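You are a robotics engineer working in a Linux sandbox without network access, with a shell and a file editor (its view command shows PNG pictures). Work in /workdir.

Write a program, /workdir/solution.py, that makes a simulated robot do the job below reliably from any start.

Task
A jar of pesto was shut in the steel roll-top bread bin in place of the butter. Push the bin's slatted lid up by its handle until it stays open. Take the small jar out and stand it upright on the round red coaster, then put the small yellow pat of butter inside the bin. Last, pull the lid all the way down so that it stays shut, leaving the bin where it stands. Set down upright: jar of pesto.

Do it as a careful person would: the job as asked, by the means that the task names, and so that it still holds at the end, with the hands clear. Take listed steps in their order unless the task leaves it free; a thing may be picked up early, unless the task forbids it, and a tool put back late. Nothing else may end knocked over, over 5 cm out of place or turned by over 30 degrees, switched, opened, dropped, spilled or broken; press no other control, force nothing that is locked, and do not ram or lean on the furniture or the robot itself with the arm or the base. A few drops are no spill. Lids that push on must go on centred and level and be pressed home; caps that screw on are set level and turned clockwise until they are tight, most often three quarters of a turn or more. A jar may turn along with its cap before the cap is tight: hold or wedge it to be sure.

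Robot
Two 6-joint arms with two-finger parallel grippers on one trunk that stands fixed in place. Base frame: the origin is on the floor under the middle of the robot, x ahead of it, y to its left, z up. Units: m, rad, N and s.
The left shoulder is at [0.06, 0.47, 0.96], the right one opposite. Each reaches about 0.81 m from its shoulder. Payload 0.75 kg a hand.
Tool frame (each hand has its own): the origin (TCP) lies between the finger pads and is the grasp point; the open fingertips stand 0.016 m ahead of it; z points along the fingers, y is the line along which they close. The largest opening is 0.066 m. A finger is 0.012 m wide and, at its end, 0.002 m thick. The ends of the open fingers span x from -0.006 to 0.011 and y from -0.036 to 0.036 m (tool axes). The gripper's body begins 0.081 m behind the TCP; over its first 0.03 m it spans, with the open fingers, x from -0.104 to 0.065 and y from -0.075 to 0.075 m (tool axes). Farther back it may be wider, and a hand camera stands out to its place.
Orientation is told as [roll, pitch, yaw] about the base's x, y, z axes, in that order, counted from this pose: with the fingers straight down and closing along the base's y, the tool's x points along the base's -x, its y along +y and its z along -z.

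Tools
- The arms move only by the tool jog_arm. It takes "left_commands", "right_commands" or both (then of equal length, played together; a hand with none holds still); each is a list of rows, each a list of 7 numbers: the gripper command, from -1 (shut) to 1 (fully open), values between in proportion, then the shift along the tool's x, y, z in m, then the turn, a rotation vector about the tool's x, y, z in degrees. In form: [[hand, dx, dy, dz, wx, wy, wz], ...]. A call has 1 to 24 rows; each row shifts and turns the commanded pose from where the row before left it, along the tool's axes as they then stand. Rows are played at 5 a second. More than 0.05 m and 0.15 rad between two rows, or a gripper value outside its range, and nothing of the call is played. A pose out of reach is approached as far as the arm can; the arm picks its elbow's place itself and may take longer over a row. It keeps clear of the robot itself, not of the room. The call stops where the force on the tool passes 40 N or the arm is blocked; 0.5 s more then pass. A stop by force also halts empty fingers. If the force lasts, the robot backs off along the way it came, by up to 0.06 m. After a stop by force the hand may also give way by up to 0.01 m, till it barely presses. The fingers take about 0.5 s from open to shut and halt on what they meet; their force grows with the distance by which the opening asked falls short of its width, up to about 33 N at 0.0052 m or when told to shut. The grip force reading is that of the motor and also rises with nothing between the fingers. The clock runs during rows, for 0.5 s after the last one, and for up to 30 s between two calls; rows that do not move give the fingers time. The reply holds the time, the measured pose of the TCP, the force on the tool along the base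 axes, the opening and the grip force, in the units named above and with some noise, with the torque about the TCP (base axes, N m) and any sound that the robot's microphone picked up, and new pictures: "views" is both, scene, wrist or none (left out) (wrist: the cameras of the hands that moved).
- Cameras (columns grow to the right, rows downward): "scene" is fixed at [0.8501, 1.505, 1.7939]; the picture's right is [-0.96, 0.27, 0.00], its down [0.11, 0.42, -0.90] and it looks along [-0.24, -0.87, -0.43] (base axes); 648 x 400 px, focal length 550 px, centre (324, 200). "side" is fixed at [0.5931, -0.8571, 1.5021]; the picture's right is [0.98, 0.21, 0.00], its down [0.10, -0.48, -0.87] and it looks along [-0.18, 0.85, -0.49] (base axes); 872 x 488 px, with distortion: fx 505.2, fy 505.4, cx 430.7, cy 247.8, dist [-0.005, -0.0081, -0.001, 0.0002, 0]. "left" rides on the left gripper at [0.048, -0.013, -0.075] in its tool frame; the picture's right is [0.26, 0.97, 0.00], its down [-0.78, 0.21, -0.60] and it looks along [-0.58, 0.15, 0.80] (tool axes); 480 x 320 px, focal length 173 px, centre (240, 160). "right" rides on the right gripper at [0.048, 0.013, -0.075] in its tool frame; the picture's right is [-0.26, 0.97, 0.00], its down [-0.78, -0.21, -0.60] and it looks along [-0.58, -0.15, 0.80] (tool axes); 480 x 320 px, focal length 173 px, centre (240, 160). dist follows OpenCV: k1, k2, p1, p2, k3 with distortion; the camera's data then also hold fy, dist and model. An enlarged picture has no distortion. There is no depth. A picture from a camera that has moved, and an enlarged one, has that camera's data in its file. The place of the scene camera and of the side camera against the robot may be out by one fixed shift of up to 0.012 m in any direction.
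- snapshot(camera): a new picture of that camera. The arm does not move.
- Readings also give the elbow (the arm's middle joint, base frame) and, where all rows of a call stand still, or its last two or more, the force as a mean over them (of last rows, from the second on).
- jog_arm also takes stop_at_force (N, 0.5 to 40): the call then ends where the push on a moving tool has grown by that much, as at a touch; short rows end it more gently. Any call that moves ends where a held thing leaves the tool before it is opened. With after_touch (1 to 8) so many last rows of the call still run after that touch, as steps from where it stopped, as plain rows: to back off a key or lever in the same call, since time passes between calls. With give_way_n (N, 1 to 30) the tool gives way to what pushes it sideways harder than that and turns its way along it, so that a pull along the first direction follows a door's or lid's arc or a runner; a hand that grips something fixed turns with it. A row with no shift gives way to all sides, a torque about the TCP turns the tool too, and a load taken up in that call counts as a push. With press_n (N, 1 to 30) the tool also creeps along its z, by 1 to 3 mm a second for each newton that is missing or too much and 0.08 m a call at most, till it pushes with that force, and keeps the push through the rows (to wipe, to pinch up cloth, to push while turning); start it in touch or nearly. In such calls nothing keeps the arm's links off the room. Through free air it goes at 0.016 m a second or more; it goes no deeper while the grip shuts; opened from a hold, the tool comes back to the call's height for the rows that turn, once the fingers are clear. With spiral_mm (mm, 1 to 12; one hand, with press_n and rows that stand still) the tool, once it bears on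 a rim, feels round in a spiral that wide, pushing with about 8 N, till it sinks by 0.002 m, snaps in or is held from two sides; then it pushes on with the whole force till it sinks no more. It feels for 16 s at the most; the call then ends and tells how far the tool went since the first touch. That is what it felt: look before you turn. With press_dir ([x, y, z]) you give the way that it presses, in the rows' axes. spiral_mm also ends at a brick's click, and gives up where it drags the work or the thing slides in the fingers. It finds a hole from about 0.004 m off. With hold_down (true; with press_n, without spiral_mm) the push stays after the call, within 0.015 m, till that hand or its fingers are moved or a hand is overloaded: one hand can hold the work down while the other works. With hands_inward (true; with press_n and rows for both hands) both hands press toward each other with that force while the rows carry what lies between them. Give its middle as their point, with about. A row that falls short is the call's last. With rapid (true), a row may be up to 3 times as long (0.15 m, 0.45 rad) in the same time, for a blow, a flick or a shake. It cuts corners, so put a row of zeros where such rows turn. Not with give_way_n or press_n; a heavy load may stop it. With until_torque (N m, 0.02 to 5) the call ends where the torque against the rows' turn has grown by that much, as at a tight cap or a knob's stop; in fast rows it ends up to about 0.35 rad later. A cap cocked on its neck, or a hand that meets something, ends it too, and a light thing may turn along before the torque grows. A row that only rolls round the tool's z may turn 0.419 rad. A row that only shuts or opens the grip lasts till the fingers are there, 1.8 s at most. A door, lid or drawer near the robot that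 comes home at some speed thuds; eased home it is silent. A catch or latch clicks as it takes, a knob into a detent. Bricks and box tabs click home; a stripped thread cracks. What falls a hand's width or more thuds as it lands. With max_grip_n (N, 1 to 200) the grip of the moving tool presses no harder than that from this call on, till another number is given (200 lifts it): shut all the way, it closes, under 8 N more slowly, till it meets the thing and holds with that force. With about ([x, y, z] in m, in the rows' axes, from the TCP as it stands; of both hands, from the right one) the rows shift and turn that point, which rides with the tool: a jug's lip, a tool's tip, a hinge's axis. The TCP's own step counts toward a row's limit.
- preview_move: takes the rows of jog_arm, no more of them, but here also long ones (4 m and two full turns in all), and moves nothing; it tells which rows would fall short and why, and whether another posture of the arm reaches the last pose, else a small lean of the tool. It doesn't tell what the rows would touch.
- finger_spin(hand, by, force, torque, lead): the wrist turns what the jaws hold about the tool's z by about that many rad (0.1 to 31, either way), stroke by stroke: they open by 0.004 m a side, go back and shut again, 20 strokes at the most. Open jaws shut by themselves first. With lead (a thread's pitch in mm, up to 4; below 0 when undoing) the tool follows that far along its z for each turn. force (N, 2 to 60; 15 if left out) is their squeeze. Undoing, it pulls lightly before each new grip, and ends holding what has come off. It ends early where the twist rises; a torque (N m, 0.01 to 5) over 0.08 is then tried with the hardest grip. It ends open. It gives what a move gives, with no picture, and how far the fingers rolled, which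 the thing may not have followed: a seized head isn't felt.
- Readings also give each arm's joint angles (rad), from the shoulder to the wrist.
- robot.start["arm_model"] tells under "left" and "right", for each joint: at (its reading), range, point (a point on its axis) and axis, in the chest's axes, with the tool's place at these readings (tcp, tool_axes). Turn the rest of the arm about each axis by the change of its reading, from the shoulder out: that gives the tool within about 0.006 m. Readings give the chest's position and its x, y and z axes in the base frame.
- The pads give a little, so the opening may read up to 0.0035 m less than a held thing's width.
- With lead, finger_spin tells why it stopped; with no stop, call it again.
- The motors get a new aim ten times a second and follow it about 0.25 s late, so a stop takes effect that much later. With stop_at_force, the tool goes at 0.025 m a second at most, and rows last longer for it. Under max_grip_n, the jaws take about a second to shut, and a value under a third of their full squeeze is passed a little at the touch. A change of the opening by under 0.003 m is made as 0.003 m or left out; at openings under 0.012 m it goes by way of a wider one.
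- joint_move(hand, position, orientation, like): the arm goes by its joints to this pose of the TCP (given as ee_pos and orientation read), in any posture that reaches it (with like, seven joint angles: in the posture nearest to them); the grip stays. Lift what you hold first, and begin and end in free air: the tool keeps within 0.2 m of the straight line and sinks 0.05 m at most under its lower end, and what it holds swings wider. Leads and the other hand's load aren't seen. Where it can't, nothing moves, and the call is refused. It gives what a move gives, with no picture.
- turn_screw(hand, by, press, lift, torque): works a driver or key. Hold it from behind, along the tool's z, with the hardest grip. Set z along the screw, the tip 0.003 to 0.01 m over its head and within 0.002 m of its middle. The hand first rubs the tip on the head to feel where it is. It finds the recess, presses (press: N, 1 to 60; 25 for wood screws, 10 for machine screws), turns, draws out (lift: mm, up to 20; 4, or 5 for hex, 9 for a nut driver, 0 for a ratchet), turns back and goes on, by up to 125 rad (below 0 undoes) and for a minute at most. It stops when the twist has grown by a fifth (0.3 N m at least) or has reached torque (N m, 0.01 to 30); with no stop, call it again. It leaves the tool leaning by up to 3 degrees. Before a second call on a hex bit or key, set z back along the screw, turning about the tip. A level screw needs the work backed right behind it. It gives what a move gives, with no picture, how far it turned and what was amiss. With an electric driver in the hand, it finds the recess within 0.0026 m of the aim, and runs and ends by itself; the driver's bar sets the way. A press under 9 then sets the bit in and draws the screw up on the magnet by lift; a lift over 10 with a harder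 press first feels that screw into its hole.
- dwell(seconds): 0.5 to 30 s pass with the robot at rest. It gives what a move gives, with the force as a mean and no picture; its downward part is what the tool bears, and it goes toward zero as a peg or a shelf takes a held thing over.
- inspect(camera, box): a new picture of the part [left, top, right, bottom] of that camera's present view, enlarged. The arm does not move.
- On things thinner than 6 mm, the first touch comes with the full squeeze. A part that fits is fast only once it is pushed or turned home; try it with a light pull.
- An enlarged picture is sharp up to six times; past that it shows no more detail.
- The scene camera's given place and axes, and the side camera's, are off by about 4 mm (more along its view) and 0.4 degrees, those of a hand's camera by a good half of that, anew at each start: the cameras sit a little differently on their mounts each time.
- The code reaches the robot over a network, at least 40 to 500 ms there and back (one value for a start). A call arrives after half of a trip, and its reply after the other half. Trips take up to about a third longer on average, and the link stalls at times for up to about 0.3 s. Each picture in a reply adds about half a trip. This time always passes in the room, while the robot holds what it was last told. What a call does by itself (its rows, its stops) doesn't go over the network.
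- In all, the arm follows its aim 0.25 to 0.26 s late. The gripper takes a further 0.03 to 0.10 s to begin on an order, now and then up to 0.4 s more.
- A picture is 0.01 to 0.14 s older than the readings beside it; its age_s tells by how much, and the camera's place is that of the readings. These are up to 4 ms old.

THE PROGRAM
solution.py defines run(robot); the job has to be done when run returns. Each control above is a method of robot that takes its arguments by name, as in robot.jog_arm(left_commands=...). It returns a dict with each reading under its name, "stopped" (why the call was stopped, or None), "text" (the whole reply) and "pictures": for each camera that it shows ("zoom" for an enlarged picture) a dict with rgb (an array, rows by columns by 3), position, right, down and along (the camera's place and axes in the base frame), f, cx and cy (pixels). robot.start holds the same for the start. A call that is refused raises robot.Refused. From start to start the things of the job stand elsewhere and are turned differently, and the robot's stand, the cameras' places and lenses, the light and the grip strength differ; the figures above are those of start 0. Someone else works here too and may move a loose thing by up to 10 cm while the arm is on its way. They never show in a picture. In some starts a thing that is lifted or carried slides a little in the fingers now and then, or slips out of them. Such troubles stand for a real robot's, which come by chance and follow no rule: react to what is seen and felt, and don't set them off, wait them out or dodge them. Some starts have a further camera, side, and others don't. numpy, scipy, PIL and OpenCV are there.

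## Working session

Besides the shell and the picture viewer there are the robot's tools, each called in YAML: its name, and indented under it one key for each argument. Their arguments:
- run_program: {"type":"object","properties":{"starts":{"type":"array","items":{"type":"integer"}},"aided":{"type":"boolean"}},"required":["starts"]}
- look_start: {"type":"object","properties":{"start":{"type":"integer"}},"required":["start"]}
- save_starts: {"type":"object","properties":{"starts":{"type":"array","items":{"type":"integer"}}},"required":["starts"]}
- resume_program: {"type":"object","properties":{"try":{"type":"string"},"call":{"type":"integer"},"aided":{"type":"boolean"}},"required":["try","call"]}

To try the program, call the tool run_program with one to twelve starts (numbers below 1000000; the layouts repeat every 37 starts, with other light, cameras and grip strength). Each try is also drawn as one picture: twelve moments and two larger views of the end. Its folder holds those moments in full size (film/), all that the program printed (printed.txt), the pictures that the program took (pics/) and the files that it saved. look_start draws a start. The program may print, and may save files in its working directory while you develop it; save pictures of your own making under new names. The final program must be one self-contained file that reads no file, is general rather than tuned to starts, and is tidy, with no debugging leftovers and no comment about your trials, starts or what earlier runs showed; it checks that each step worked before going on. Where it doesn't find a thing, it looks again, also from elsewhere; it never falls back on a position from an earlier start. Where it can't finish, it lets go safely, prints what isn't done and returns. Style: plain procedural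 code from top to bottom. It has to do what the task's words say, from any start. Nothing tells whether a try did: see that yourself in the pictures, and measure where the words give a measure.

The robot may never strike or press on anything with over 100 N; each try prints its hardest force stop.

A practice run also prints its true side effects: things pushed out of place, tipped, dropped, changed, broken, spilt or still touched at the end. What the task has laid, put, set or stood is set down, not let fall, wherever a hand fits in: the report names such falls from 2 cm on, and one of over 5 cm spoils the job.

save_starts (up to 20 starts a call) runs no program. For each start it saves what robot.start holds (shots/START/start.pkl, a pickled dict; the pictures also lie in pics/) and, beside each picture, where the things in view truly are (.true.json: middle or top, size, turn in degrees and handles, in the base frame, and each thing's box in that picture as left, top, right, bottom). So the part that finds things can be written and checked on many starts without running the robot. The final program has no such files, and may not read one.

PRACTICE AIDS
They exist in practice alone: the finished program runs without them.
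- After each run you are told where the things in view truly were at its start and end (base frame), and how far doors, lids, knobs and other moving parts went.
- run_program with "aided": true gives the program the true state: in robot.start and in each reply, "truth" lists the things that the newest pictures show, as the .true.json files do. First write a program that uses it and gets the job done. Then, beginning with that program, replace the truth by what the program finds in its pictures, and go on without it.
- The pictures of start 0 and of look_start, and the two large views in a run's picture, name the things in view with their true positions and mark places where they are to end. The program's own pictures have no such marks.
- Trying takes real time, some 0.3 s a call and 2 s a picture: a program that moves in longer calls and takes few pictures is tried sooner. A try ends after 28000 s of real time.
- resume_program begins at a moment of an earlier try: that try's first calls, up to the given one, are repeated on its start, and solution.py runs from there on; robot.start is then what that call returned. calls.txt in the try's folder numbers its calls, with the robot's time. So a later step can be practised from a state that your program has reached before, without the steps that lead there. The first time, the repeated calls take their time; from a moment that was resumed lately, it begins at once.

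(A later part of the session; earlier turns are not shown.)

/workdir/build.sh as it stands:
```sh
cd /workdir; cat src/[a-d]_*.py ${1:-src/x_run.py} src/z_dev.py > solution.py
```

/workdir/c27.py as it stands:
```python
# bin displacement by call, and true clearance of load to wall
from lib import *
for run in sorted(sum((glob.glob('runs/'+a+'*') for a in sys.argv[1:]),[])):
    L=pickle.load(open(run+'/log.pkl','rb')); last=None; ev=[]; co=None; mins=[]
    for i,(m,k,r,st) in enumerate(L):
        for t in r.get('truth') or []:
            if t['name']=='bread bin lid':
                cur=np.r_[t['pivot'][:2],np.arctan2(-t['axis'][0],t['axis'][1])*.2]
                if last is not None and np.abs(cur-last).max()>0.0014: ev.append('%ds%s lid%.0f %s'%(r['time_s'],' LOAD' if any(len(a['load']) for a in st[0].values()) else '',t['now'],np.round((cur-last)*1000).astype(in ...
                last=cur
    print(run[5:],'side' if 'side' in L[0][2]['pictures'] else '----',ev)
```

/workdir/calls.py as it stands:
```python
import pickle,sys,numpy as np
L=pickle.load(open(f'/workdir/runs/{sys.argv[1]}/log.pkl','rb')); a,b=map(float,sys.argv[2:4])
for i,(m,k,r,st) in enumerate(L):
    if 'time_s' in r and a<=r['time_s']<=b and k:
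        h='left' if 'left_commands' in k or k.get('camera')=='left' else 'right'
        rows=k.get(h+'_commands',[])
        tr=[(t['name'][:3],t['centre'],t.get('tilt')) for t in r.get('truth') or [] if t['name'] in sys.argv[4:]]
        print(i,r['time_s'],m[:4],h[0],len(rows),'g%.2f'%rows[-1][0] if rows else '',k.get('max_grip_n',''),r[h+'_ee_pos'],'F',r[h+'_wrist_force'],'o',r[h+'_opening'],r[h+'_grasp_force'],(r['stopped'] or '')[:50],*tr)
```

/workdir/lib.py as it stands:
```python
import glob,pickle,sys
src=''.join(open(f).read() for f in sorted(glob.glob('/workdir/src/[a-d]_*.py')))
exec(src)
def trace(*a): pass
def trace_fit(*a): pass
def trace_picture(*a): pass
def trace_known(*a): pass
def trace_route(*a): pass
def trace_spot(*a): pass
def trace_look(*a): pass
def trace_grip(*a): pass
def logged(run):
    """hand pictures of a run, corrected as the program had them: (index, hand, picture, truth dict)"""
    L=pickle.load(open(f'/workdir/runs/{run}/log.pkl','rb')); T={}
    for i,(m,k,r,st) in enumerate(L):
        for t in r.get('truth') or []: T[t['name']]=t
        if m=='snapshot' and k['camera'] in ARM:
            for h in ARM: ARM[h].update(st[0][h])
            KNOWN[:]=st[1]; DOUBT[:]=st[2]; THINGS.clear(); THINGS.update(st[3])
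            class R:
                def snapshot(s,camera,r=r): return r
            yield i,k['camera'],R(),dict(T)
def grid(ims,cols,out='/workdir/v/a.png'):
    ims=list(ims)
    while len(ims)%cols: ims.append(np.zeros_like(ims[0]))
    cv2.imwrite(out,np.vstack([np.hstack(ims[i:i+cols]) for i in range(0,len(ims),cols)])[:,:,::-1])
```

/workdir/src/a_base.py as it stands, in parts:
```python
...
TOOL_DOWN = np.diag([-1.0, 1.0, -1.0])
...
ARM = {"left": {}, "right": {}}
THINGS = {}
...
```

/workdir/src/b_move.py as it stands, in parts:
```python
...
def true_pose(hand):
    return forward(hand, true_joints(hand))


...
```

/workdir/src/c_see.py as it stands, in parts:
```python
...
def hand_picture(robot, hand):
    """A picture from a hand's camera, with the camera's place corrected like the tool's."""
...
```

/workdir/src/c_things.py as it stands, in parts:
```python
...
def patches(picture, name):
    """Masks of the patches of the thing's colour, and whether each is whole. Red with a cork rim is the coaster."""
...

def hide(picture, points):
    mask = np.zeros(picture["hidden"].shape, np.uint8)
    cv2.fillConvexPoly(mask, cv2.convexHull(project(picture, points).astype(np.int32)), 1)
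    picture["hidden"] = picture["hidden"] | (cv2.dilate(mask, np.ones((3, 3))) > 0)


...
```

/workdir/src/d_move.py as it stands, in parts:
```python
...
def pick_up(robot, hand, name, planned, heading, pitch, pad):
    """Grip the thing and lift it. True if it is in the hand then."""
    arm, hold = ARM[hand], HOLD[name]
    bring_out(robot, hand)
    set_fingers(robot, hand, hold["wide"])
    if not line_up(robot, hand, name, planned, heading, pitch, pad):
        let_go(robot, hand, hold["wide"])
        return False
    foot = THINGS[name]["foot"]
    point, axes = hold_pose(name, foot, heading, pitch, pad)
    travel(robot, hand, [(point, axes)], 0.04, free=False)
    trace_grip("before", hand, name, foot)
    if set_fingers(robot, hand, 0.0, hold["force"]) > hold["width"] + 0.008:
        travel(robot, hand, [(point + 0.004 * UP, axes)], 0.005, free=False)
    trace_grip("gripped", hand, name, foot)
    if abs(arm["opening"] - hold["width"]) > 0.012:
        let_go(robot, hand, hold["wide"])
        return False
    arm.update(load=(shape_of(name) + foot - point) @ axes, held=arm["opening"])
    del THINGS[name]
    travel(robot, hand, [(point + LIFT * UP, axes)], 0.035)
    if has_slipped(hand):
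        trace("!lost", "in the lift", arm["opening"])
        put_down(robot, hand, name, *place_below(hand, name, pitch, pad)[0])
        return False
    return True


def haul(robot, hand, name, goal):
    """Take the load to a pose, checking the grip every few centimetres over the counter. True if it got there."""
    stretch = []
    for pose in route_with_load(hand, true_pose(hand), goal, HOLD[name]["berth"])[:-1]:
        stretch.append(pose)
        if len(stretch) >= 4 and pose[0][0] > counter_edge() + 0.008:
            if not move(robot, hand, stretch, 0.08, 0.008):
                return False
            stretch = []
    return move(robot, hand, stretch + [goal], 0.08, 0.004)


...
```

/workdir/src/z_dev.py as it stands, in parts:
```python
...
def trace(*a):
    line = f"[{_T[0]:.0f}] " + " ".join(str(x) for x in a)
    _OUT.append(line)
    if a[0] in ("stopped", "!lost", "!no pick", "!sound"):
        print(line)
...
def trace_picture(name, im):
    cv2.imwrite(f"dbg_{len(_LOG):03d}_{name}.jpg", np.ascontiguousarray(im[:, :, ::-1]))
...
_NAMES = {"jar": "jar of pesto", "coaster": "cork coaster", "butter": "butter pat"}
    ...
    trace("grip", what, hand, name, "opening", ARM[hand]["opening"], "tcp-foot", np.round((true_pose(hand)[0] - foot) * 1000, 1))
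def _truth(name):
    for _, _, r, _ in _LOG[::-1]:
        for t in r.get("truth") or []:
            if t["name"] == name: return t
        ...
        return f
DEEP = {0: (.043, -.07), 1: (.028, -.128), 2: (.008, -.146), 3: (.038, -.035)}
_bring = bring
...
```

run_program:
  starts: [0,2,4,11,14,29]
  aided: true

```text
start 0: the program ran to its end; ended at 373 s after 146 calls; force stops 0; side effects: none; picture: runs/026_start0/film.png
truly, at the start (base frame, m): bread bin lid middle [0.523, 0.1, 0.992], turned to -0.0 degrees (shut 0.0, open 105.0); jar of pesto middle [0.56, 0.03, 0.951], turned -90.0 degrees; cork coaster middle [0.694, -0.229, 0.912], turned 158.0 degrees; butter pat middle [0.692, -0.325, 0.917], turned 23.0 degrees
truly, at the end (base frame, m): bread bin lid middle [0.525, 0.098, 0.992], turned to -0.0 degrees (shut 0.0, open 105.0); jar of pesto middle [0.692, -0.226, 0.95], turned -173.0 degrees; cork coaster middle [0.694, -0.229, 0.912], turned 158.0 degrees; butter pat middle [0.547, 0.041, 0.923], turned 24.0 degrees
truly, parts that move: bread bin lid turns from 0 (shut) to 105 (open) degrees: -0 at the start, -0 to 101.5 on the way, -0 at the end; nut cracker lever turns from 0 (shut) to 80 (open) degrees: -0 at the start, -0 to -0 on the way, -0 at the end; spring scale pan slides from -2 (shut) to 22 (open) mm: -0 at the start, -0 to -0 on the way, -0 at the end; baking top drawer slides from 0 (shut) to 377 (open) mm: 0 at the start, 0 to 0 on the way, 0 at the end; nut cracker ram slides from 0 (shut) to 35 (open) mm: -0 at the start, -0 to -0 on the way, -0 at the end; baking second drawer slides from 0 (shut) to 377 (open) mm: 0 at the start, 0 to 0 on the way, 0 at the end; salad spinner crank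 turns from 0 (shut) to 360 (open) degrees: -0 at the start, -0 to -0 on the way, -0 at the end; salad spinner lid turns from 0 (shut) to 100 (open) degrees: -0 at the start, -0 to -0 on the way, -0 at the end
Done: the jar stands on the coaster, the butter is in the bin and the lid is shut.

start 2: the program ran to its end; ended at 379 s after 150 calls; force stops 0; side effects: cork coaster01 was pushed out of place; picture: runs/026_start2/film.png
truly, at the start (base frame, m): bread bin lid middle [0.523, 0.15, 0.992], turned to -0.0 degrees (shut 0.0, open 105.0); jar of pesto middle [0.56, 0.08, 0.951], turned -90.0 degrees; cork coaster middle [0.637, -0.154, 0.912], turned -110.0 degrees; butter pat middle [0.543, -0.2, 0.917], turned -26.0 degrees; pasta roller gap dial middle [0.602, -0.711, 0.985], turned to 0.0 degrees (shut 0.0, open 120.0)
truly, at the end (base frame, m): bread bin lid middle [0.525, 0.146, 0.992], turned to -0.0 degrees (shut 0.0, open 105.0); jar of pesto middle [0.702, -0.187, 0.95], turned -169.0 degrees; cork coaster middle [0.693, -0.186, 0.912], turned -108.0 degrees; butter pat middle [0.541, 0.051, 0.923], turned -74.0 degrees; pasta roller gap dial middle [0.602, -0.711, 0.985], turned to 0.0 degrees (shut 0.0, open 120.0)
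truly, parts that move: bread bin lid turns from 0 (shut) to 105 (open) degrees: -0 at the start, -0 to 102.5 on the way, -0 at the end; pasta roller gap dial turns from 0 (shut) to 120 (open) degrees: 0 at the start, 0 to 0 on the way, 0 at the end; nut cracker lever turns from 0 (shut) to 80 (open) degrees: -0 at the start, -0 to -0 on the way, -0 at the end; spring scale pan slides from -2 (shut) to 22 (open) mm: -0 at the start, -0 to -0 on the way, -0 at the end; baking top drawer slides from 0 (shut) to 377 (open) mm: 0 at the start, 0 to 0 on the way, 0 at the end; nut cracker ram slides from 0 (shut) to 35 (open) mm: -0 at the start, -0 to -0 on the way, -0 at the end; baking second drawer slides from 0 (shut) to 377 (open) mm: 0 at the start, 0 to 0 on the way, 0 at the end; salad spinner crank turns from 0 (shut) to 360 (open) degrees: -0 at the start, -0 to -0 on the way, -0 at the end
[92] !no pick
Done: the jar stands on the coaster, the butter is in the bin and the lid is shut.

start 4: the program ran to its end; ended at 386 s after 143 calls; force stops 0; side effects: none; picture: runs/026_start4/film.png
truly, at the start (base frame, m): bread bin lid middle [0.473, 0.05, 0.992], turned to -0.0 degrees (shut 0.0, open 105.0); cork coaster middle [0.643, -0.206, 0.912], turned -75.0 degrees; butter pat middle [0.545, -0.289, 0.917], turned -65.0 degrees
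truly, at the end (base frame, m): bread bin lid middle [0.474, 0.046, 0.992], turned to -0.0 degrees (shut 0.0, open 105.0); jar of pesto middle [0.642, -0.208, 0.95], turned -97.0 degrees; cork coaster middle [0.643, -0.206, 0.912], turned -75.0 degrees; butter pat middle [0.498, 0.005, 0.923], turned -55.0 degrees
truly, parts that move: bread bin lid turns from 0 (shut) to 105 (open) degrees: -0 at the start, -0 to 102 on the way, -0 at the end; spring scale needle turns from 0 (shut) to 320 (open) degrees: -0 at the start, -0 to -0 on the way, -0 at the end; nut cracker lever turns from 0 (shut) to 80 (open) degrees: -0 at the start, -0 to -0 on the way, -0 at the end; spring scale pan slides from -2 (shut) to 22 (open) mm: -0 at the start, -0 to -0 on the way, -0 at the end; baking top drawer slides from 0 (shut) to 377 (open) mm: 0 at the start, 0 to 0 on the way, 0 at the end; nut cracker ram slides from 0 (shut) to 35 (open) mm: -0 at the start, -0 to -0 on the way, -0 at the end; baking second drawer slides from 0 (shut) to 377 (open) mm: 0 at the start, 0 to 0 on the way, 0 at the end; salad spinner lid turns from 0 (shut) to 100 (open) degrees: -0 at the start, -0 to -0 on the way, -0 at the end
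Done: the jar stands on the coaster, the butter is in the bin and the lid is shut.

start 11: the program ran to its end; ended at 341 s after 128 calls; force stops 0; side effects: none; picture: runs/026_start11/film.png
truly, at the start (base frame, m): bread bin lid middle [0.473, 0.2, 0.992], turned to -0.0 degrees (shut 0.0, open 105.0); cork coaster middle [0.474, -0.051, 0.912], turned -94.0 degrees; butter pat middle [0.467, -0.256, 0.917], turned -131.0 degrees; pasta roller gap dial middle [0.552, -0.661, 0.985], turned to 0.0 degrees (shut 0.0, open 120.0); pasta roller back roller middle [0.568, -0.77, 0.998], turned to 0.0 degrees (shut 0.0, open 360.0); bread bin middle [0.556, 0.2, 0.973], turned -90.0 degrees; pasta roller crank middle [0.551, -0.801, 0.998], turned to 0.0 degrees (shut 0.0, open 360.0)
truly, at the end (base frame, m): bread bin lid middle [0.474, 0.197, 0.992], turned to -0.0 degrees (shut 0.0, open 105.0); jar of pesto middle [0.469, -0.05, 0.95], turned -86.0 degrees; cork coaster middle [0.474, -0.051, 0.912], turned -95.0 degrees; butter pat middle [0.5, 0.099, 0.923], turned -161.0 degrees; pasta roller gap dial middle [0.552, -0.661, 0.985], turned to 0.0 degrees (shut 0.0, open 120.0); pasta roller back roller middle [0.568, -0.77, 0.998], turned to 0.0 degrees (shut 0.0, open 360.0); pasta roller crank middle [0.551, -0.801, 0.998], turned to 0.0 degrees (shut 0.0, open 360.0); bread bin middle [0.557, 0.198, 0.973], turned -90.0 degrees
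truly, parts that move: bread bin lid turns from 0 (shut) to 105 (open) degrees: -0 at the start, -0 to 103.3 on the way, -0 at the end; pasta roller gap dial turns from 0 (shut) to 120 (open) degrees: 0 at the start, 0 to 0 on the way, 0 at the end; pasta roller back roller turns from 0 (shut) to 360 (open) degrees: 0 at the start, 0 to 0 on the way, 0 at the end; pasta roller crank turns from 0 (shut) to 360 (open) degrees: 0 at the start, 0 to 0 on the way, 0 at the end; spring scale needle turns from 0 (shut) to 320 (open) degrees: -0 at the start, -0 to -0 on the way, -0 at the end; baking top drawer slides from 0 (shut) to 377 (open) mm: 0 at the start, 0 to 0 on the way, 0 at the end; spring scale pan slides from -2 (shut) to 22 (open) mm: -0 at the start, -0 to -0 on the way, -0 at the end; nut cracker ram slides from 0 (shut) to 35 (open) mm: -0 at the start, -0 to -0 on the way, -0 at the end
Done: the jar stands on the coaster, the butter is in the bin and the lid is shut.

start 14: the program ran to its end; ended at 459 s after 150 calls; force stops 0; side effects: none; picture: runs/026_start14/film.png
truly, at the start (base frame, m): bread bin lid middle [0.473, 0.15, 0.992], turned to -0.0 degrees (shut 0.0, open 105.0); jar of pesto middle [0.51, 0.08, 0.951], turned -90.0 degrees; cork coaster middle [0.617, -0.217, 0.912], turned 108.0 degrees; butter pat middle [0.637, -0.374, 0.917], turned 35.0 degrees; pasta roller gap dial middle [0.552, -0.711, 0.985], turned to 0.0 degrees (shut 0.0, open 120.0)
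truly, at the end (base frame, m): bread bin lid middle [0.472, 0.151, 0.992], turned to -0.0 degrees (shut 0.0, open 105.0); jar of pesto middle [0.611, -0.219, 0.95], turned -131.0 degrees; cork coaster middle [0.617, -0.217, 0.912], turned 108.0 degrees; butter pat middle [0.488, 0.056, 0.923], turned 16.0 degrees; pasta roller gap dial middle [0.552, -0.711, 0.985], turned to 0.0 degrees (shut 0.0, open 120.0)
truly, parts that move: bread bin lid turns from 0 (shut) to 105 (open) degrees: -0 at the start, -0 to 102 on the way, -0 at the end; pasta roller gap dial turns from 0 (shut) to 120 (open) degrees: 0 at the start, 0 to 0 on the way, 0 at the end; nut cracker lever turns from 0 (shut) to 80 (open) degrees: -0 at the start, -0 to -0 on the way, -0 at the end; baking top drawer slides from 0 (shut) to 377 (open) mm: 0 at the start, 0 to 0 on the way, 0 at the end; spring scale pan slides from -2 (shut) to 22 (open) mm: -0 at the start, -0 to -0 on the way, -0 at the end; baking second drawer slides from 0 (shut) to 377 (open) mm: 0 at the start, 0 to 0 on the way, 0 at the end; nut cracker ram slides from 0 (shut) to 35 (open) mm: -0 at the start, -0 to -0 on the way, -0 at the end; salad spinner crank turns from 0 (shut) to 360 (open) degrees: -0 at the start, -0 to -0 on the way, -0 at the end
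Done: the jar stands on the coaster, the butter is in the bin and the lid is shut.

start 29: the program ran to its end; ended at 369 s after 144 calls; force stops 0; side effects: none; picture: runs/026_start29/film.png
truly, at the start (base frame, m): bread bin lid middle [0.473, 0.25, 0.992], turned to -0.0 degrees (shut 0.0, open 105.0); cork coaster middle [0.485, -0.051, 0.912], turned 24.0 degrees; butter pat middle [0.467, -0.142, 0.917], turned 74.0 degrees; pasta roller gap dial middle [0.552, -0.611, 0.985], turned to 0.0 degrees (shut 0.0, open 120.0); pasta roller back roller middle [0.568, -0.72, 0.998], turned to 0.0 degrees (shut 0.0, open 360.0); pasta roller crank middle [0.551, -0.751, 0.998], turned to 0.0 degrees (shut 0.0, open 360.0); bread bin middle [0.556, 0.25, 0.973], turned -90.0 degrees
truly, at the end (base frame, m): bread bin lid middle [0.471, 0.249, 0.992], turned to -0.0 degrees (shut 0.0, open 105.0); jar of pesto middle [0.481, -0.048, 0.95], turned -93.0 degrees; cork coaster middle [0.485, -0.051, 0.912], turned 24.0 degrees; butter pat middle [0.502, 0.185, 0.923], turned 70.0 degrees; pasta roller gap dial middle [0.552, -0.611, 0.985], turned to 0.0 degrees (shut 0.0, open 120.0); pasta roller back roller middle [0.568, -0.72, 0.998], turned to 0.0 degrees (shut 0.0, open 360.0); pasta roller crank middle [0.551, -0.751, 0.998], turned to 0.0 degrees (shut 0.0, open 360.0); bread bin middle [0.554, 0.249, 0.973], turned -90.0 degrees
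truly, parts that move: bread bin lid turns from 0 (shut) to 105 (open) degrees: -0 at the start, -0 to 103 on the way, -0 at the end; pasta roller gap dial turns from 0 (shut) to 120 (open) degrees: 0 at the start, 0 to 0 on the way, 0 at the end; pasta roller back roller turns from 0 (shut) to 360 (open) degrees: 0 at the start, 0 to 0 on the way, 0 at the end; pasta roller crank turns from 0 (shut) to 360 (open) degrees: 0 at the start, 0 to 0 on the way, 0 at the end; spring scale needle turns from 0 (shut) to 320 (open) degrees: -0 at the start, -0 to -0 on the way, -0 at the end; baking top drawer slides from 0 (shut) to 377 (open) mm: 0 at the start, 0 to 0 on the way, 0 at the end; spring scale pan slides from -2 (shut) to 22 (open) mm: -0 at the start, -0 to -0 on the way, -0 at the end; nut cracker ram slides from 0 (shut) to 35 (open) mm: -0 at the start, -0 to -0 on the way, -0 at the end
Done: the jar stands on the coaster, the butter is in the bin and the lid is shut.
```

```bash
cd /workdir && grep -v "^\[.*\] move.* 0 \|known\|fingers\|sight\|^ \|clear" runs/026_start2/trace.txt | sed 's/\[[-0-9. ]*\] gap/gap/' | cut -c1-200 | sed -n '5,75p'; python3 - <<'E'
import pickle,numpy as np
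L=pickle.load(open('/workdir/runs/026_start2/log.pkl','rb')); last={}
for i,(m,k,r,st) in enumerate(L):
    for t in r.get('truth') or []:
        if t['name'] in('cork coaster','butter pat'):
            c=np.array(t['centre'])
            if t['name'] in last and np.abs(c-last[t['name']]).max()>.002 and r['time_s']<300: print(i,r['time_s'],m,list(k)[0],t['name'],c,r['right_ee_pos'],r['right_wrist_force'])
            last[t['name']]=c
E
```

```text
[28] move left 1 [2.1 1.2 0.5]
[46] !lid 102.0 0.0054 ([0.611, 0.148], 1.1, 101.0)
[51] route left gap 30 (ends 30 72) elbow 1.22 wrist 0.86 roll 0.48
[57] route left gap 52 (ends 73 157) elbow 1.53 wrist 1.20 roll 0.38
[62] route right gap 93 (ends 293 96) elbow 1.02 wrist 0.97 roll 0.41
[72] look 29 right jar 0.58 d0.43 [-0.048 -0.066] [1 4] | butter 0.94 d0.30 [-0.07  -0.346] [5 1] | coaster 0.98 d0.37 [ 0.021 -0.302] [1 1] |
[75] look 31 right jar 0.88 d0.26 [-0.047 -0.069] [1 1] | coaster 0.43 d0.31 [ 0.026 -0.303] [7 0] |
[75] !leg jar left 5.8 [-2. 19.] [ 3. 19.] 0.0043 [ 0.038 -0.035]
[75] route right gap 21 (ends 21 284) elbow 1.18 wrist 0.77 roll 0.15
[83] route left gap 29 (ends 158 30) elbow 1.58 wrist 0.82 roll 1.56
[90] look 34 left jar 0.86 d0.25 [ 0.052 -0.087] [20  3] |
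[92] !no pick
[92] route left gap 70 (ends 92 158) elbow 1.59 wrist 0.93 roll 1.50
[99] !deep (0.038, -0.035)
[99] route right gap 22 (ends 286 22) elbow 1.20 wrist 0.76 roll 0.15
[106] look 38 right jar 0.78 d0.31 [ 0.039 -0.089] [7 2] | coaster 0.43 d0.30 [ 0.027 -0.303] [ 7 -1] |
[106] plan jar left 8.4
[106] route right gap 22 (ends 22 284) elbow 1.20 wrist 0.76 roll 0.15
[124] route left gap 22 (ends 157 22) elbow 1.33 wrist 0.50 roll 0.99
[131] look 41 left jar 0.87 d0.19 [ 0.052 -0.089] [19  1] |
[131] plan jar left 17.9
[131] !leg jar left 17.9 [ 1. 20.] [-71.  20.] 0.0094 [-0.087 -0.08 ]
[131] route left gap 17 (ends 23 17) elbow 1.12 wrist 0.51 roll 1.37
[145] look 43 left jar 0.80 d0.15 [ 0.04  -0.085] [8 5] |
[145] route left gap 16 (ends 16 23) elbow 1.11 wrist 0.81 roll 1.73
[150] look 45 left jar 0.88 d0.16 [ 0.04  -0.086] [8 5] |
[152] look 47 left jar 0.86 d0.15 [ 0.04  -0.086] [8 5] |
[154] grip before left jar opening 0.066 tcp-foot [-8.2  0.2 45.5]
[156] grip gripped left jar opening 0.0488 tcp-foot [-7.7  0.1 45.7]
[158] route left [-0.01  0.01 -0.02 -0.1   0.01  0.01  0.44  0.02 -0.03  0.02  0.22  0.19
[174] grip down left jar opening 0.0488 tcp-foot [-2.1  8.9 47. ]
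[181] look 62 left jar 0.90 d0.25 [-0.092 -0.072] [0 4] |
[181] route left gap 32 (ends 32 158) elbow 1.59 wrist 0.83 roll 0.05
[190] route right gap 112 (ends 288 112) elbow 1.35 wrist 0.90 roll 0.05
[196] look 65 right coaster 0.97 d0.25 [ 0.02  -0.304] [ 0 -1] |
[196] plan jar right 0.3
[196] !leg jar right 0.3 [30. 31.] [ 1. 31.] 0.002 [ 0.021 -0.304]
[196] route right gap 24 (ends 113 24) elbow 1.25 wrist 0.54 roll 0.95
[202] look 67 right jar 0.91 d0.16 [-0.089 -0.076] [3 1] | coaster 0.43 d0.32 [ 0.03  -0.307] [10 -4] |
[204] look 69 right jar 0.91 d0.14 [-0.09  -0.076] [3 0] |
[206] grip before right jar opening 0.066 tcp-foot [-1.7 -0.1 42.8]
[208] grip gripped right jar opening 0.0488 tcp-foot [-1.5 -0.  42.8]
[210] route right [-0.    0.01 -0.01 -0.11  0.01  0.01 -0.12  0.01 -0.03  0.01 -0.13 -0.04
[226] move right 1 [-0.8 -0.8 -5.3]
[230] grip down right jar opening 0.0464 tcp-foot [ 0.5  0.7 56.3]
[237] look 87 right jar 0.77 d0.25 [ 0.017 -0.301] [-5  0] | coaster 0.58 d0.29 [ 0.079 -0.336] [4 0] |
[241] look 89 right jar 0.84 d0.22 [ 0.018 -0.301] [-4 -1] | coaster 0.71 d0.25 [ 0.076 -0.337] [ 1 -1] |
[241] plan jar right 0.1
[241] !leg jar right 0.1 [ 8. 41.] [19. 41.] 0.002 [ 0.076 -0.336]
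[245] look 91 right jar 0.92 d0.16 [ 0.02  -0.299] [-2  1] | coaster 0.49 d0.22 [ 0.079 -0.337] [ 4 -1] |
[247] look 93 right jar 0.91 d0.15 [ 0.021 -0.299] [-1  1] | coaster 0.49 d0.20 [ 0.08  -0.337] [ 4 -2] |
[250] grip before right jar opening 0.0656 tcp-foot [-1.7 -0.2 44.5]
[252] grip gripped right jar opening 0.0498 tcp-foot [-0.4 -0.6 44.3]
[253] route right [-0.    0.02 -0.23  0.09 -0.02  0.01 -0.3  -0.08 -0.02  0.02 -0.13 -0.03
[262] grip down right jar opening 0.0496 tcp-foot [-0.5 -0.8 44.5]
[268] look 106 right jar 0.94 d0.26 [ 0.086 -0.336] [2 0] | coaster 0.69 d0.25 [ 0.077 -0.336] [1 0] |
[271] look 108 right jar 0.74 d0.40 [ 0.107 -0.331] [23  6] | butter 0.96 d0.25 [-0.07  -0.346] [5 0] | coaster 0.81 d0.37 [ 0.08  -0.334] [5 2] |
[271] plan butter right 0.8
[271] !leg butter right 0.8 [62. 44.] [17. 32.] 0.008 [-0.07  -0.098]
[276] look 111 right butter 0.95 d0.16 [-0.069 -0.345] [6 1] | coaster 0.50 d0.27 [ 0.087 -0.334] [12  1] |
[278] look 113 right butter 0.95 d0.14 [-0.069 -0.345] [6 1] | coaster 0.49 d0.27 [ 0.09  -0.333] [15  2] |
[280] grip before right butter opening 0.0556 tcp-foot [-2.9 -5.7 21.2]
[284] grip gripped right butter opening 0.0292 tcp-foot [-1.8 -4.4 21.9]
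[285] route right [-0.01  0.03  0.11  0.08 -0.01  0.01 -0.45  0.06  0.02 -0.01 -0.14 -0.03
[306] grip down right butter opening 0.0292 tcp-foot [-4.4 -0.1 24.1]
[315] look 131 right jar 0.38 d0.37 [ 0.092 -0.338] [ 8 -1] | butter 0.95 d0.26 [-0.068 -0.094] [3 1] | coaster 0.46 d0.37 [ 0.085 -0.336] [10  0] |
[315] route right gap 18 (ends 24 94) elbow 1.16 wrist 0.85 roll 0.07
[321] look 133 right jar 0.95 d0.25 [ 0.085 -0.337] [1 0] | coaster 0.70 d0.25 [ 0.076 -0.336] [ 1 -1] |
[321] route right gap 94 (ends 94 284) elbow 1.16 wrist 0.94 roll 0.02
[328] route left gap 72 (ends 156 72) elbow 1.52 wrist 1.19 roll 0.38
[359] !lid -0.6 0.0048 ([0.61, 0.148], 1.1, -0.0)
77 223.6 jog_arm right_commands cork coaster [ 0.655 -0.164  0.912] [0.5855, -0.1322, 0.9643] [-13.6, -9.2, 2.5]
78 225.2 jog_arm right_commands cork coaster [ 0.691 -0.187  0.912] [0.623, -0.1543, 0.9652] [-14.9, -9.8, 0.4]
82 229.6 jog_arm right_commands cork coaster [ 0.693 -0.186  0.913] [0.6335, -0.1555, 0.9688] [1.1, 2.9, 7.4]
115 285.4 jog_arm right_commands butter pat [ 0.543 -0.201  0.928] [0.5446, -0.2063, 0.9446] [0.8, 1.4, -7.8]
116 290.7 jog_arm right_commands butter pat [ 0.535 -0.159  0.938] [0.536, -0.1617, 0.955] [3.4, 0.2, -6.4]
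117 293.1 jog_arm right_commands butter pat [ 0.52  -0.123  0.938] [0.5193, -0.1239, 0.9544] [-11.0, -10.6, -1.1]
118 295.1 jog_arm right_commands butter pat [ 0.494 -0.088  0.938] [0.491, -0.089, 0.9522] [3.1, 0.6, 4.3]
119 298.1 jog_arm right_commands butter pat [0.481 0.004 0.935] [0.4748, 0.0019, 0.9477] [-8.8, -14.3, -0.3]
120 299.7 jog_arm right_commands butter pat [0.513 0.03  0.941] [0.5068, 0.0284, 0.9551] [-11.6, -17.2, 0.9]
```

```bash
cd /workdir && python3 calls.py 026_start2 207 232 "jar of pesto" | cut -c1-190; python3 c33.py 026; python3 c27.py 026
```

```text
70 208.4 jog_ r 7 g-1.00 40 [0.5179, 0.07, 0.9579] F [-9.6, -13.7, 2.2] o 0.0488 20.9  ('jar', [0.52, 0.071, 0.951], 0)
71 209.5 jog_ r 3 g-1.00  [0.5185, 0.0696, 0.9629] F [2.1, 3.4, -9.7] o 0.0488 21.2  ('jar', [0.52, 0.071, 0.956], 1)
72 214.8 jog_ r 5 g-1.00  [0.502, 0.0314, 0.9702] F [9.3, 12.9, -0.2] o 0.0476 21.0  ('jar', [0.511, 0.035, 0.951], 0)
73 216.4 jog_ r 5 g-1.00  [0.4775, -0.0022, 0.9689] F [11.8, 16.6, 0.1] o 0.0472 20.5  ('jar', [0.487, 0.0, 0.951], 4)
74 218.8 jog_ r 9 g-1.00  [0.4751, -0.0677, 0.9634] F [7.1, 16.4, 0.1] o 0.0466 18.5  ('jar', [0.484, -0.065, 0.945], 1)
75 220.4 jog_ r 5 g-1.00  [0.5081, -0.0899, 0.963] F [-11.0, -8.4, 6.0] o 0.0466 18.8  ('jar', [0.517, -0.088, 0.945], 0)
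76 222.0 jog_ r 5 g-1.00  [0.5477, -0.1111, 0.9632] F [-12.8, -7.2, 6.6] o 0.0464 18.7  ('jar', [0.557, -0.109, 0.945], 0)
77 223.6 jog_ r 5 g-1.00  [0.5855, -0.1322, 0.9643] F [-13.6, -9.2, 2.5] o 0.0466 19.0  ('jar', [0.595, -0.13, 0.945], 1)
78 225.2 jog_ r 5 g-1.00  [0.623, -0.1543, 0.9652] F [-14.9, -9.8, 0.4] o 0.0466 19.1  ('jar', [0.631, -0.153, 0.945], 1)
79 226.2 jog_ r 2 g-1.00  [0.6216, -0.1514, 0.9679] F [1.5, -0.2, -7.3] o 0.0466 19.2  ('jar', [0.63, -0.15, 0.948], 1)
80 227.2 jog_ r 2 g-1.00  [0.6311, -0.1553, 0.9755] F [-14.6, -11.8, -1.6] o 0.0466 19.1  ('jar', [0.64, -0.154, 0.956], 1)
81 228.4 jog_ r 3 g-1.00  [0.6321, -0.1562, 0.9694] F [-3.0, -0.5, 4.5] o 0.0466 19.3  ('jar', [0.641, -0.155, 0.95], 0)
82 229.6 jog_ r 3 g-1.00  [0.6335, -0.1555, 0.9688] F [1.1, 2.9, 7.4] o 0.0464 19.2  ('jar', [0.643, -0.154, 0.949], 1)
83 231.8 jog_ r 3 g1.00 200 [0.6335, -0.1554, 0.969] F [1.3, -0.4, 0.7] o 0.0656 0.2  ('jar', [0.639, -0.152, 0.947], 8)
026_start0 jar l 12s out -90 wall 10 tilt 1 h 10 16 19 26 21 17 11 6
026_start0 jar l 14s out -46 wall 12 tilt 9 h 10 13 15 15 24 20 13 6
026_start0 jar r 25s out -6 wall 12 tilt 2 h 9 15 13 9 7 8 8 19 23 25 20 12 5
026_start0 but r 27s out -7 wall 24 tilt 12 h 10 23 22 21 20 19 19 19 25 26 23 18 9 8
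026_start11 jar l 16s out -79 wall 5 tilt 16 h 12 29 28 22 24 19 11 6
026_start11 jar l 21s out 5 wall 4 tilt 23 h 11 14 19 28 32* 26 26 20 11 5
026_start11 but r 25s out -19 wall 27 tilt 16 h 12 23 22 24 22 28 26 17 13 10 9
026_start14 jar l 18s out -86 wall 79 tilt 13 h 12 14 15 26 23 15 7 6
026_start14 jar l 19s out -46 wall 42 tilt 16 h 10 17 22 24 24 18 11 6
026_start14 jar r 32s out -6 wall 10 tilt 2 h 9 15 14 9 7 7 8 19 23 25 23 17 12 5
026_start14 but r 36s out -17 wall 25 tilt 15 h 10 23 23 25 24 18 20 18 20 24 25 24 19 14 10 8
026_start2 jar l 17s out -49 wall 32 tilt 16 h 10 18 21 21 24 21 16 11 6
026_start2 jar r 20s out -12 wall 4 tilt 4 h 11 6 6 -0 -0 -0 -0 -0 3 11 5 4
026_start2 jar r 9s out -167 wall 88 tilt 9 h 6 25 24 25 21 13 7
026_start2 but r 21s out -9 wall 27 tilt 17 h 11 21 21 21 18 24 25 16 12 9 8
026_start29 jar l 11s out -92 wall 27 tilt 1 h 13 19 20 26 21 14 8 6
026_start29 jar l 20s out -6 wall 10 tilt 1 h 11 17 14 14 9 19 23 25 21 16 10 5
026_start29 but r 20s out -2 wall 28 tilt 15 h 10 33 19 19 24 22 16 10 9
026_start29 but l 10s out -42 wall 63 tilt 3 h 15 25 26 24 19 13 7 6
026_start4 jar l 12s out -90 wall 7 tilt 1 h 12 16 18 24 22 15 9 6
026_start4 jar l 15s out -49 wall 9 tilt 11 h 11 17 18 21 26 21 14 7
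026_start4 jar r 22s out -11 wall 10 tilt 6 h 12 14 15 19 29 26 28 30 27 19 14 8
026_start4 but r 23s out -16 wall 33 tilt 8 h 10 22 20 20 21 25 25 24 20 15 9 7
026_start0 side ['42s lid89 [ 1 -1  2]']
026_start11 side ['38s lid46 [ 1 -1  2]']
026_start14 side []
026_start2 side ['39s lid45 [ 2 -2  2]', '42s lid89 [1 0 2]']
026_start29 side ['38s lid46 [-1 -2  2]', '46s lid102 [0 0 2]', '340s lid53 [-1  0 -2]', '347s lid-0 [ 0  1 -2]']
026_start4 side ['44s lid89 [ 1 -1  2]']
```

```bash
cd /workdir && grep -n "^def " src/c_see.py && sed -n '/^def camera_axes/,/^def bin_marks/p' src/c_see.py | head -90; cat > c34.py <<'E'
# variation of the opening and true slide within each hold
from lib import *
for run in sorted(sum((glob.glob('runs/'+a+'*') for a in sys.argv[1:]),[])):
    try: L=pickle.load(open(run+'/log.pkl','rb'))
    except Exception: continue
    cur=[]
    for i,(m,k,r,st) in enumerate(L):
        ld=st and [h for h in ARM if len(st[0][h]['load'])]
        if ld and m=='jog_arm':
            h=ld[0]; name='jar of pesto' if st[0][h]['held']>.036 else 'butter pat'
            t=[t for t in r.get('truth') or [] if t['name']==name]
            if not t: continue
            A=Rotation.from_euler('xyz',r[h+'_orientation']).as_matrix()@TOOL_DOWN
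            cur.append((1000*(r[h+'_opening']-st[0][h]['held']),*(1000*(np.array(t[0]['centre'])-r[h+'_ee_pos'])),r[h+'_grasp_force']))
        elif cur and not ld:
            X=np.array(cur); dz=np.diff(X[:,3])
            if X[:,0].min()<-.7 or (len(dz) and dz.min()<-4): print(run[5:],name[:3],h[0],'F%.0f'%X[0,4],'open',np.round(X[:,0],1).tolist(),'z',np.round(X[:,3]-X[0,3]).astype(int).tolist())
            cur=[]
E
python3 c34.py 016 018 02 | cut -c1-220
```

```text
3:def straightened(picture):
13:def camera_axes(picture):
17:def project(picture, points):
22:def fixed_picture(robot, camera):
26:def hand_picture(robot, hand):
37:def finger_lines(opening, side):
45:def finger_mask(picture, hand):
55:def edge_fields(rgb, widths, hidden=None):
80:def edge_points(lines, spacing):
91:def edge_match(picture, field, model, turns, origins):
108:def edge_offsets(picture, spots, across, reach):
122:def settle(picture, pixels, guess, reaches, weight):
139:def sight_on_fingers(robot, hand):
159:def lid_lines(eye, angle):
180:def body_lines(eye, angle):
197:def bin_in_fixed_picture(picture):
211:def find_bin(robot):
232:def doubt_bin(shift, lid):
237:def view_effect(hand, eye):
253:def sight_on_bin(robot, hand):
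def camera_axes(picture):
    return np.array([picture["right"], picture["down"], picture["along"]]).T


def project(picture, points):
    seen = (np.asarray(points) - picture["position"]) @ camera_axes(picture)
    return seen[..., :2] / np.maximum(seen[..., 2:], 1e-3) * picture["f"] + [picture["cx"], picture["cy"]]


def fixed_picture(robot, camera):
    return straightened(robot.snapshot(camera=camera)["pictures"][camera])


def hand_picture(robot, hand):
    """A picture from a hand's camera, with the camera's place corrected like the tool's."""
    picture = dict(note(robot.snapshot(camera=hand))["pictures"][hand])
    (read_point, read_axes), (point, axes) = ARM[hand]["read"], true_pose(hand)
    picture["position"] = point + axes @ (read_axes.T @ (picture["position"] - read_point) + KNOWN[LENS[hand]])
    for axis in ("right", "down", "along"):
        picture[axis] = axes @ read_axes.T @ picture[axis]
    picture["hidden"] = finger_mask(picture, hand)
    return picture


def finger_lines(opening, side):
    """Three edges of one finger's outline, in tool axes: along its pad, along its back and across its end."""
    lines = np.array([[[-2.1, 0.4, 12], [-18.8, 4.8, -35]],
                      [[8.5, 4.4, 12], [16.2, 20.2, -25]],
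                      [[-2, 0.3, 13.9], [4, 0, 15.6]]])
    return (lines / 1000 + [0, opening / 2, 0]) * [1, side, 1]


def finger_mask(picture, hand):
    point, axes = true_pose(hand)
    mask = np.zeros(picture["rgb"].shape[:2], np.uint8)
    for side in (-1, 1):
        ends = project(picture, finger_lines(ARM[hand]["opening"], side) @ axes.T + point)
        corners = np.vstack([*ends, ends[:2, 0] + 8 * (ends[:2, 1] - ends[:2, 0])])
        cv2.fillConvexPoly(mask, cv2.convexHull(corners.astype(np.int32)), 1)
    return cv2.dilate(mask, np.ones((7, 7), np.uint8)) > 0


def edge_fields(rgb, widths, hidden=None):
    """For each width, 16 maps (one per direction) that are high within that many pixels of such an edge."""
    grey = cv2.GaussianBlur(np.sqrt(rgb.astype(np.float32).mean(axis=2) + 8), (0, 0), 0.8)
    gx, gy = 100 * cv2.Sobel(grey, cv2.CV_32F, 1, 0), 100 * cv2.Sobel(grey, cv2.CV_32F, 0, 1)
    low = max(35.0, 1.3 * np.percentile(np.hypot(gx, gy), 35))
    edges = cv2.Canny(gx.astype(np.int16), gy.astype(np.int16), low, 2 * low, L2gradient=True) > 0
    if hidden is not None:
        edges &= ~hidden
    across = np.arctan2(*(cv2.GaussianBlur(part, (0, 0), 1.5) for part in (2 * gx * gy, gx * gx - gy * gy))) / 2
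    distances = []
    for k in range(16):
        along = np.abs((across - k * np.pi / 16) % np.pi - np.pi / 2) < 0.19
        distances.append(np.minimum(cv2.distanceTransform((~(edges & along)).astype(np.uint8), cv2.DIST_L2, 3), 100))
    fields = {}
    for width in set(widths):
        size = int(8 * width + 15) | 1
        near = np.exp(-0.5 * (np.array(distances) / width) ** 2)
        field = np.array([one - 0.8 * cv2.blur(one, (size, size)) for one in near], np.float32)
        if hidden is not None:
            field[:, hidden] = 0.1
        field[:, [0, -1], :] = field[:, :, [0, -1]] = 0.05
        fields[width] = field
    return [fields[width] for width in widths]


def edge_points(lines, spacing):
    """Points and directions along lines given as (from, to, weight)."""
    points, ways = [], []
    for first, last, weight in lines:
        first, last = np.asarray(first), np.asarray(last)
        count = max(1, round(norm(last - first) * weight / spacing))
        points.append(first + np.outer((np.arange(count) + 0.5) / count, last - first))
        ways.append(np.tile(last - first, (count, 1)))
    return np.vstack(points).T.astype(np.float32), np.vstack(ways).T.astype(np.float32)


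def edge_match(picture, field, model, turns, origins):
    """How well a model's edges lie on the picture's, for each of many poses."""
    camera = camera_axes(picture)
    turns = (camera.T @ turns).astype(np.float32)
    origins = ((origins - picture["position"]) @ camera).astype(np.float32)
    scores = []
    for i in range(0, len(turns), 1000):
        seen, way = turns[i:i + 1000] @ model[0] + origins[i:i + 1000, :, None], turns[i:i + 1000] @ model[1]
        depth = np.maximum(seen[:, 2], 1e-3)
        x, y = seen[:, 0] / depth, seen[:, 1] / depth
        direction = np.round(np.arctan2(way[:, 1] - y * way[:, 2], way[:, 0] - x * way[:, 2]) * (16 / np.pi))
        column = np.clip(x * picture["f"] + picture["cx"], 0, field.shape[2] - 1).astype(int)
016_start103 but r F4 open [0.0, 0.0, 0.0, 0.0, 0.0, 0.0] z [0, -11, -4, -2, -2, -1]
016_start107 jar r F32 open [0.0, 0.0, 0.0, 0.0, 0.0, 0.0, 0.0, 0.0, 0.0, 0.0, 0.0] z [0, 0, -5, -6, -7, -8, -10, -10, -10, -9, -9]
016_start108 jar r F32 open [0.0, 0.0, 0.0, 0.0, 0.0, 0.0, 0.0, 0.0, 0.0, 0.0, 0.0, 0.0] z [0, -1, 0, 1, 1, 1, -3, -5, -8, -8, -9, -9]
018_start117 jar r F33 open [0.0, 0.0, 0.0, 0.0, 0.0, 0.0, 0.0, 0.0, 0.0, 0.0, 0.0] z [0, 0, -4, -5, -8, -10, -12, -14, -14, -14, -13]
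018_start129 jar r F33 open [0.0, -1.8, -1.8, -1.8, -1.8, -1.8, -1.8, -1.8, -1.8, -1.8, -1.8] z [0, 0, 0, 2, 0, -2, -4, -6, -6, -7, -7]
018_start131 jar r F33 open [0.0, 0.0, 0.0, 0.0, 0.0, 0.0, 0.0, 0.0, 0.0, 0.0] z [0, 0, -11, -12, -12, -11, -10, -10, -10, -9]
018_start135 jar r F33 open [0.0, 0.0, 0.0, 0.0, 0.0, 0.0, 0.0, 0.0, 0.0, 0.0, 0.0] z [0, 1, 4, 4, 4, 4, -4, -4, -3, -3, -4]
023_start230 but r F4 open [0.0, 0.0, 0.0, 0.0, 0.2, 0.0, 0.0, 0.0, 0.0, 0.0, 0.0, 0.0, 0.0, 0.0, 0.0, 0.0, 0.2] z [0, -2, -4, -6, -8, -8, -9, -10, -11, -11, -16, -17, -17, -17, -17, -17, -16]
023_start60 jar r F33 open [0.0, -1.2, -1.2, -1.2, -1.2, -1.2, -1.2, -1.2, -1.2, -1.2] z [0, -2, -2, -2, -3, -2, -2, -3, -3, -2]
023_start76 but r F3 open [0.0, 0.4, 0.0, 0.0, 0.0, 0.0, 0.0, 0.0, 0.0, 0.0, 0.0, 0.0, 0.0] z [0, 0, -4, -5, -4, -4, -1, 0, 1, 0, 1, 1, 3]
024_start0 jar r F33 open [0.0, 0.0, 0.0, 0.0, 0.0, -48.5] z [0, 0, -1, -1, -2, -61000]
024_start1 jar l F33 open [0.0, 0.0, -3.2, -3.2, -3.2] z [0, 0, -22, -22, -21]
024_start1 jar r F33 open [0.0, 0.0, 0.0, 0.0, -1.4, -1.4] z [0, -1, 0, 0, -8, -8]
024_start1 but r F4 open [0.0, 0.0, 0.0, -29.3] z [0, 0, 1, -24]
024_start1 but r F4 open [0.0, 0.0, 0.0, 0.0, 0.0, 0.0, 0.0, -29.3] z [0, 0, 0, 0, 1, 1, 3, -5]
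024_start13 jar r F26 open [0.0, 0.0, 0.0, 0.0, 0.0, 0.0, 0.0, -7.7, -7.7, -7.7] z [0, 1, 3, 5, 8, 8, 8, -10, -10, -10]
024_start13 jar r F26 open [0.0, 0.0, 0.0, -0.5, -0.5] z [0, 0, 0, -8, -7]
024_start13 but r F4 open [0.0, 0.0, 0.0, 0.0, 0.0, -23.5] z [0, 0, -3, -4, -5, -18]
024_start16 jar r F32 open [0.0, 0.0, 0.0, 0.0, 0.0, 0.0, 0.0, -7.2, -7.2] z [0, -1, -1, -2, -7, -8, -5, -20, -20]
024_start16 but r F4 open [0.0, 0.0, -23.4] z [0, -1, -28]
024_start16 but r F4 open [0.0, -23.4] z [0, -27]
024_start20 jar r F33 open [0.0, 0.0, 0.0, 0.0, -48.9] z [0, 0, 0, -4, -61011]
024_start4 jar r F33 open [0.0, 0.0, 0.0, 0.0, -49.0] z [0, 0, 0, -2, -37]
024_start4 jar r F33 open [0.0, 0.0, 0.0, -4.1, -4.1, -4.1] z [0, 0, 1, -27, -27, -26]
024_start4 but r F3 open [0.0, 0.0, -30.0] z [0, -1, -24]
024_start4 but r F4 open [0.0, 0.0, 0.0, 0.0, 0.0, -29.3] z [0, 0, 1, 2, 2, -14]
024_start45 jar l F21 open [0.0, 0.0, -6.6] z [0, 1, -17]
024_start45 jar r F21 open [0.0, 0.0, 0.0, 0.0, 0.0, -48.3] z [0, 1, 7, 9, 11, -22]
024_start45 but r F5 open [0.0, 0.0, 0.0, 0.0, -23.4] z [0, -2, -3, -3, -35]
024_start45 but r F4 open [0.0, 0.0, 0.0, 0.0, 0.0, -0.1, -0.1, -0.1, -23.8] z [0, -2, -3, -5, -6, -6, -7, -11, -943]
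024_start7 jar r F33 open [0.0, 0.0, 0.0, -48.6] z [0, 0, 0, -964]
026_start11 jar l F25 open [0.0, 0.0, 0.0, 0.0, 0.0, 0.0, 0.0, 0.0] z [0, 2, -4, -7, -6, -7, -7, -7]
026_start2 jar l F21 open [0.0, 0.0, 0.0, 0.0, 0.0, 0.0, 0.0, 0.0, 0.0] z [0, -4, -15, -15, -11, -10, -10, -9, -10]
026_start2 jar r F21 open [0.0, -1.2, -1.6, -2.2, -2.2, -2.4, -2.2, -2.2, -2.2, -2.2, -2.2, -2.4] z [0, -12, -11, -12, -11, -11, -12, -13, -13, -13, -13, -13]
026_start4 jar l F33 open [0.0, 0.0, 0.0, 0.0, 0.0, 0.0, 0.0, 0.0] z [0, 1, -4, -8, -8, -8, -8, -8]
```

```bash
cd /workdir && python3 - <<'E'
def sub(p,*pairs):
    s=open(p).read()
    for a,b in pairs:
        assert s.count(a)==1,(p,a,s.count(a))
        s=s.replace(a,b)
    open(p,'w').write(s)
sub('src/c_things.py',('''def hide(picture, points):''','''def mark_of(robot, hand, name):
    """The pixel at which the hand's camera sees the thing that it holds, or None."""
    picture = hand_picture(robot, hand)
    masks = [mask for mask, whole in patches(picture, name) if whole]
    trace_mark(hand, name, picture, masks)
    return np.argwhere(masks[0]).mean(axis=0) if masks else None


def hide(picture, points):'''))
sub('src/d_move.py',('''    del THINGS[name]
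''','''    del THINGS[name]
    mark_of(robot, hand, name)
'''),('''            stretch = []
    return move''','''            stretch = []
            mark_of(robot, hand, name)
    return move'''))
sub('src/z_dev.py',('def _truth(name):','''def trace_mark(hand, name, picture, masks):
    im = picture["rgb"].copy()
    for m in masks[:1]:
        cv2.drawContours(im, cv2.findContours(m.astype(np.uint8), cv2.RETR_LIST, cv2.CHAIN_APPROX_NONE)[0], -1, (0, 255, 0), 1)
    t = _truth(_NAMES[name]); p, a = true_pose(hand)
    trace("mark", len(_LOG), name, hand, [(np.round(np.argwhere(m).mean(axis=0), 1).tolist(), int(m.sum())) for m in masks[:2]], t and np.round((t["centre"] - p) @ a * 1000).astype(int), ARM[hand]["opening"])
    trace_picture("mark", im)
def _truth(name):'''),('DEEP = {0:','DEEP = 0 and {0:'))
open('lib.py','a').write('def trace_mark(*a): pass\n')
E
sh build.sh
```

```text
(no output)
```

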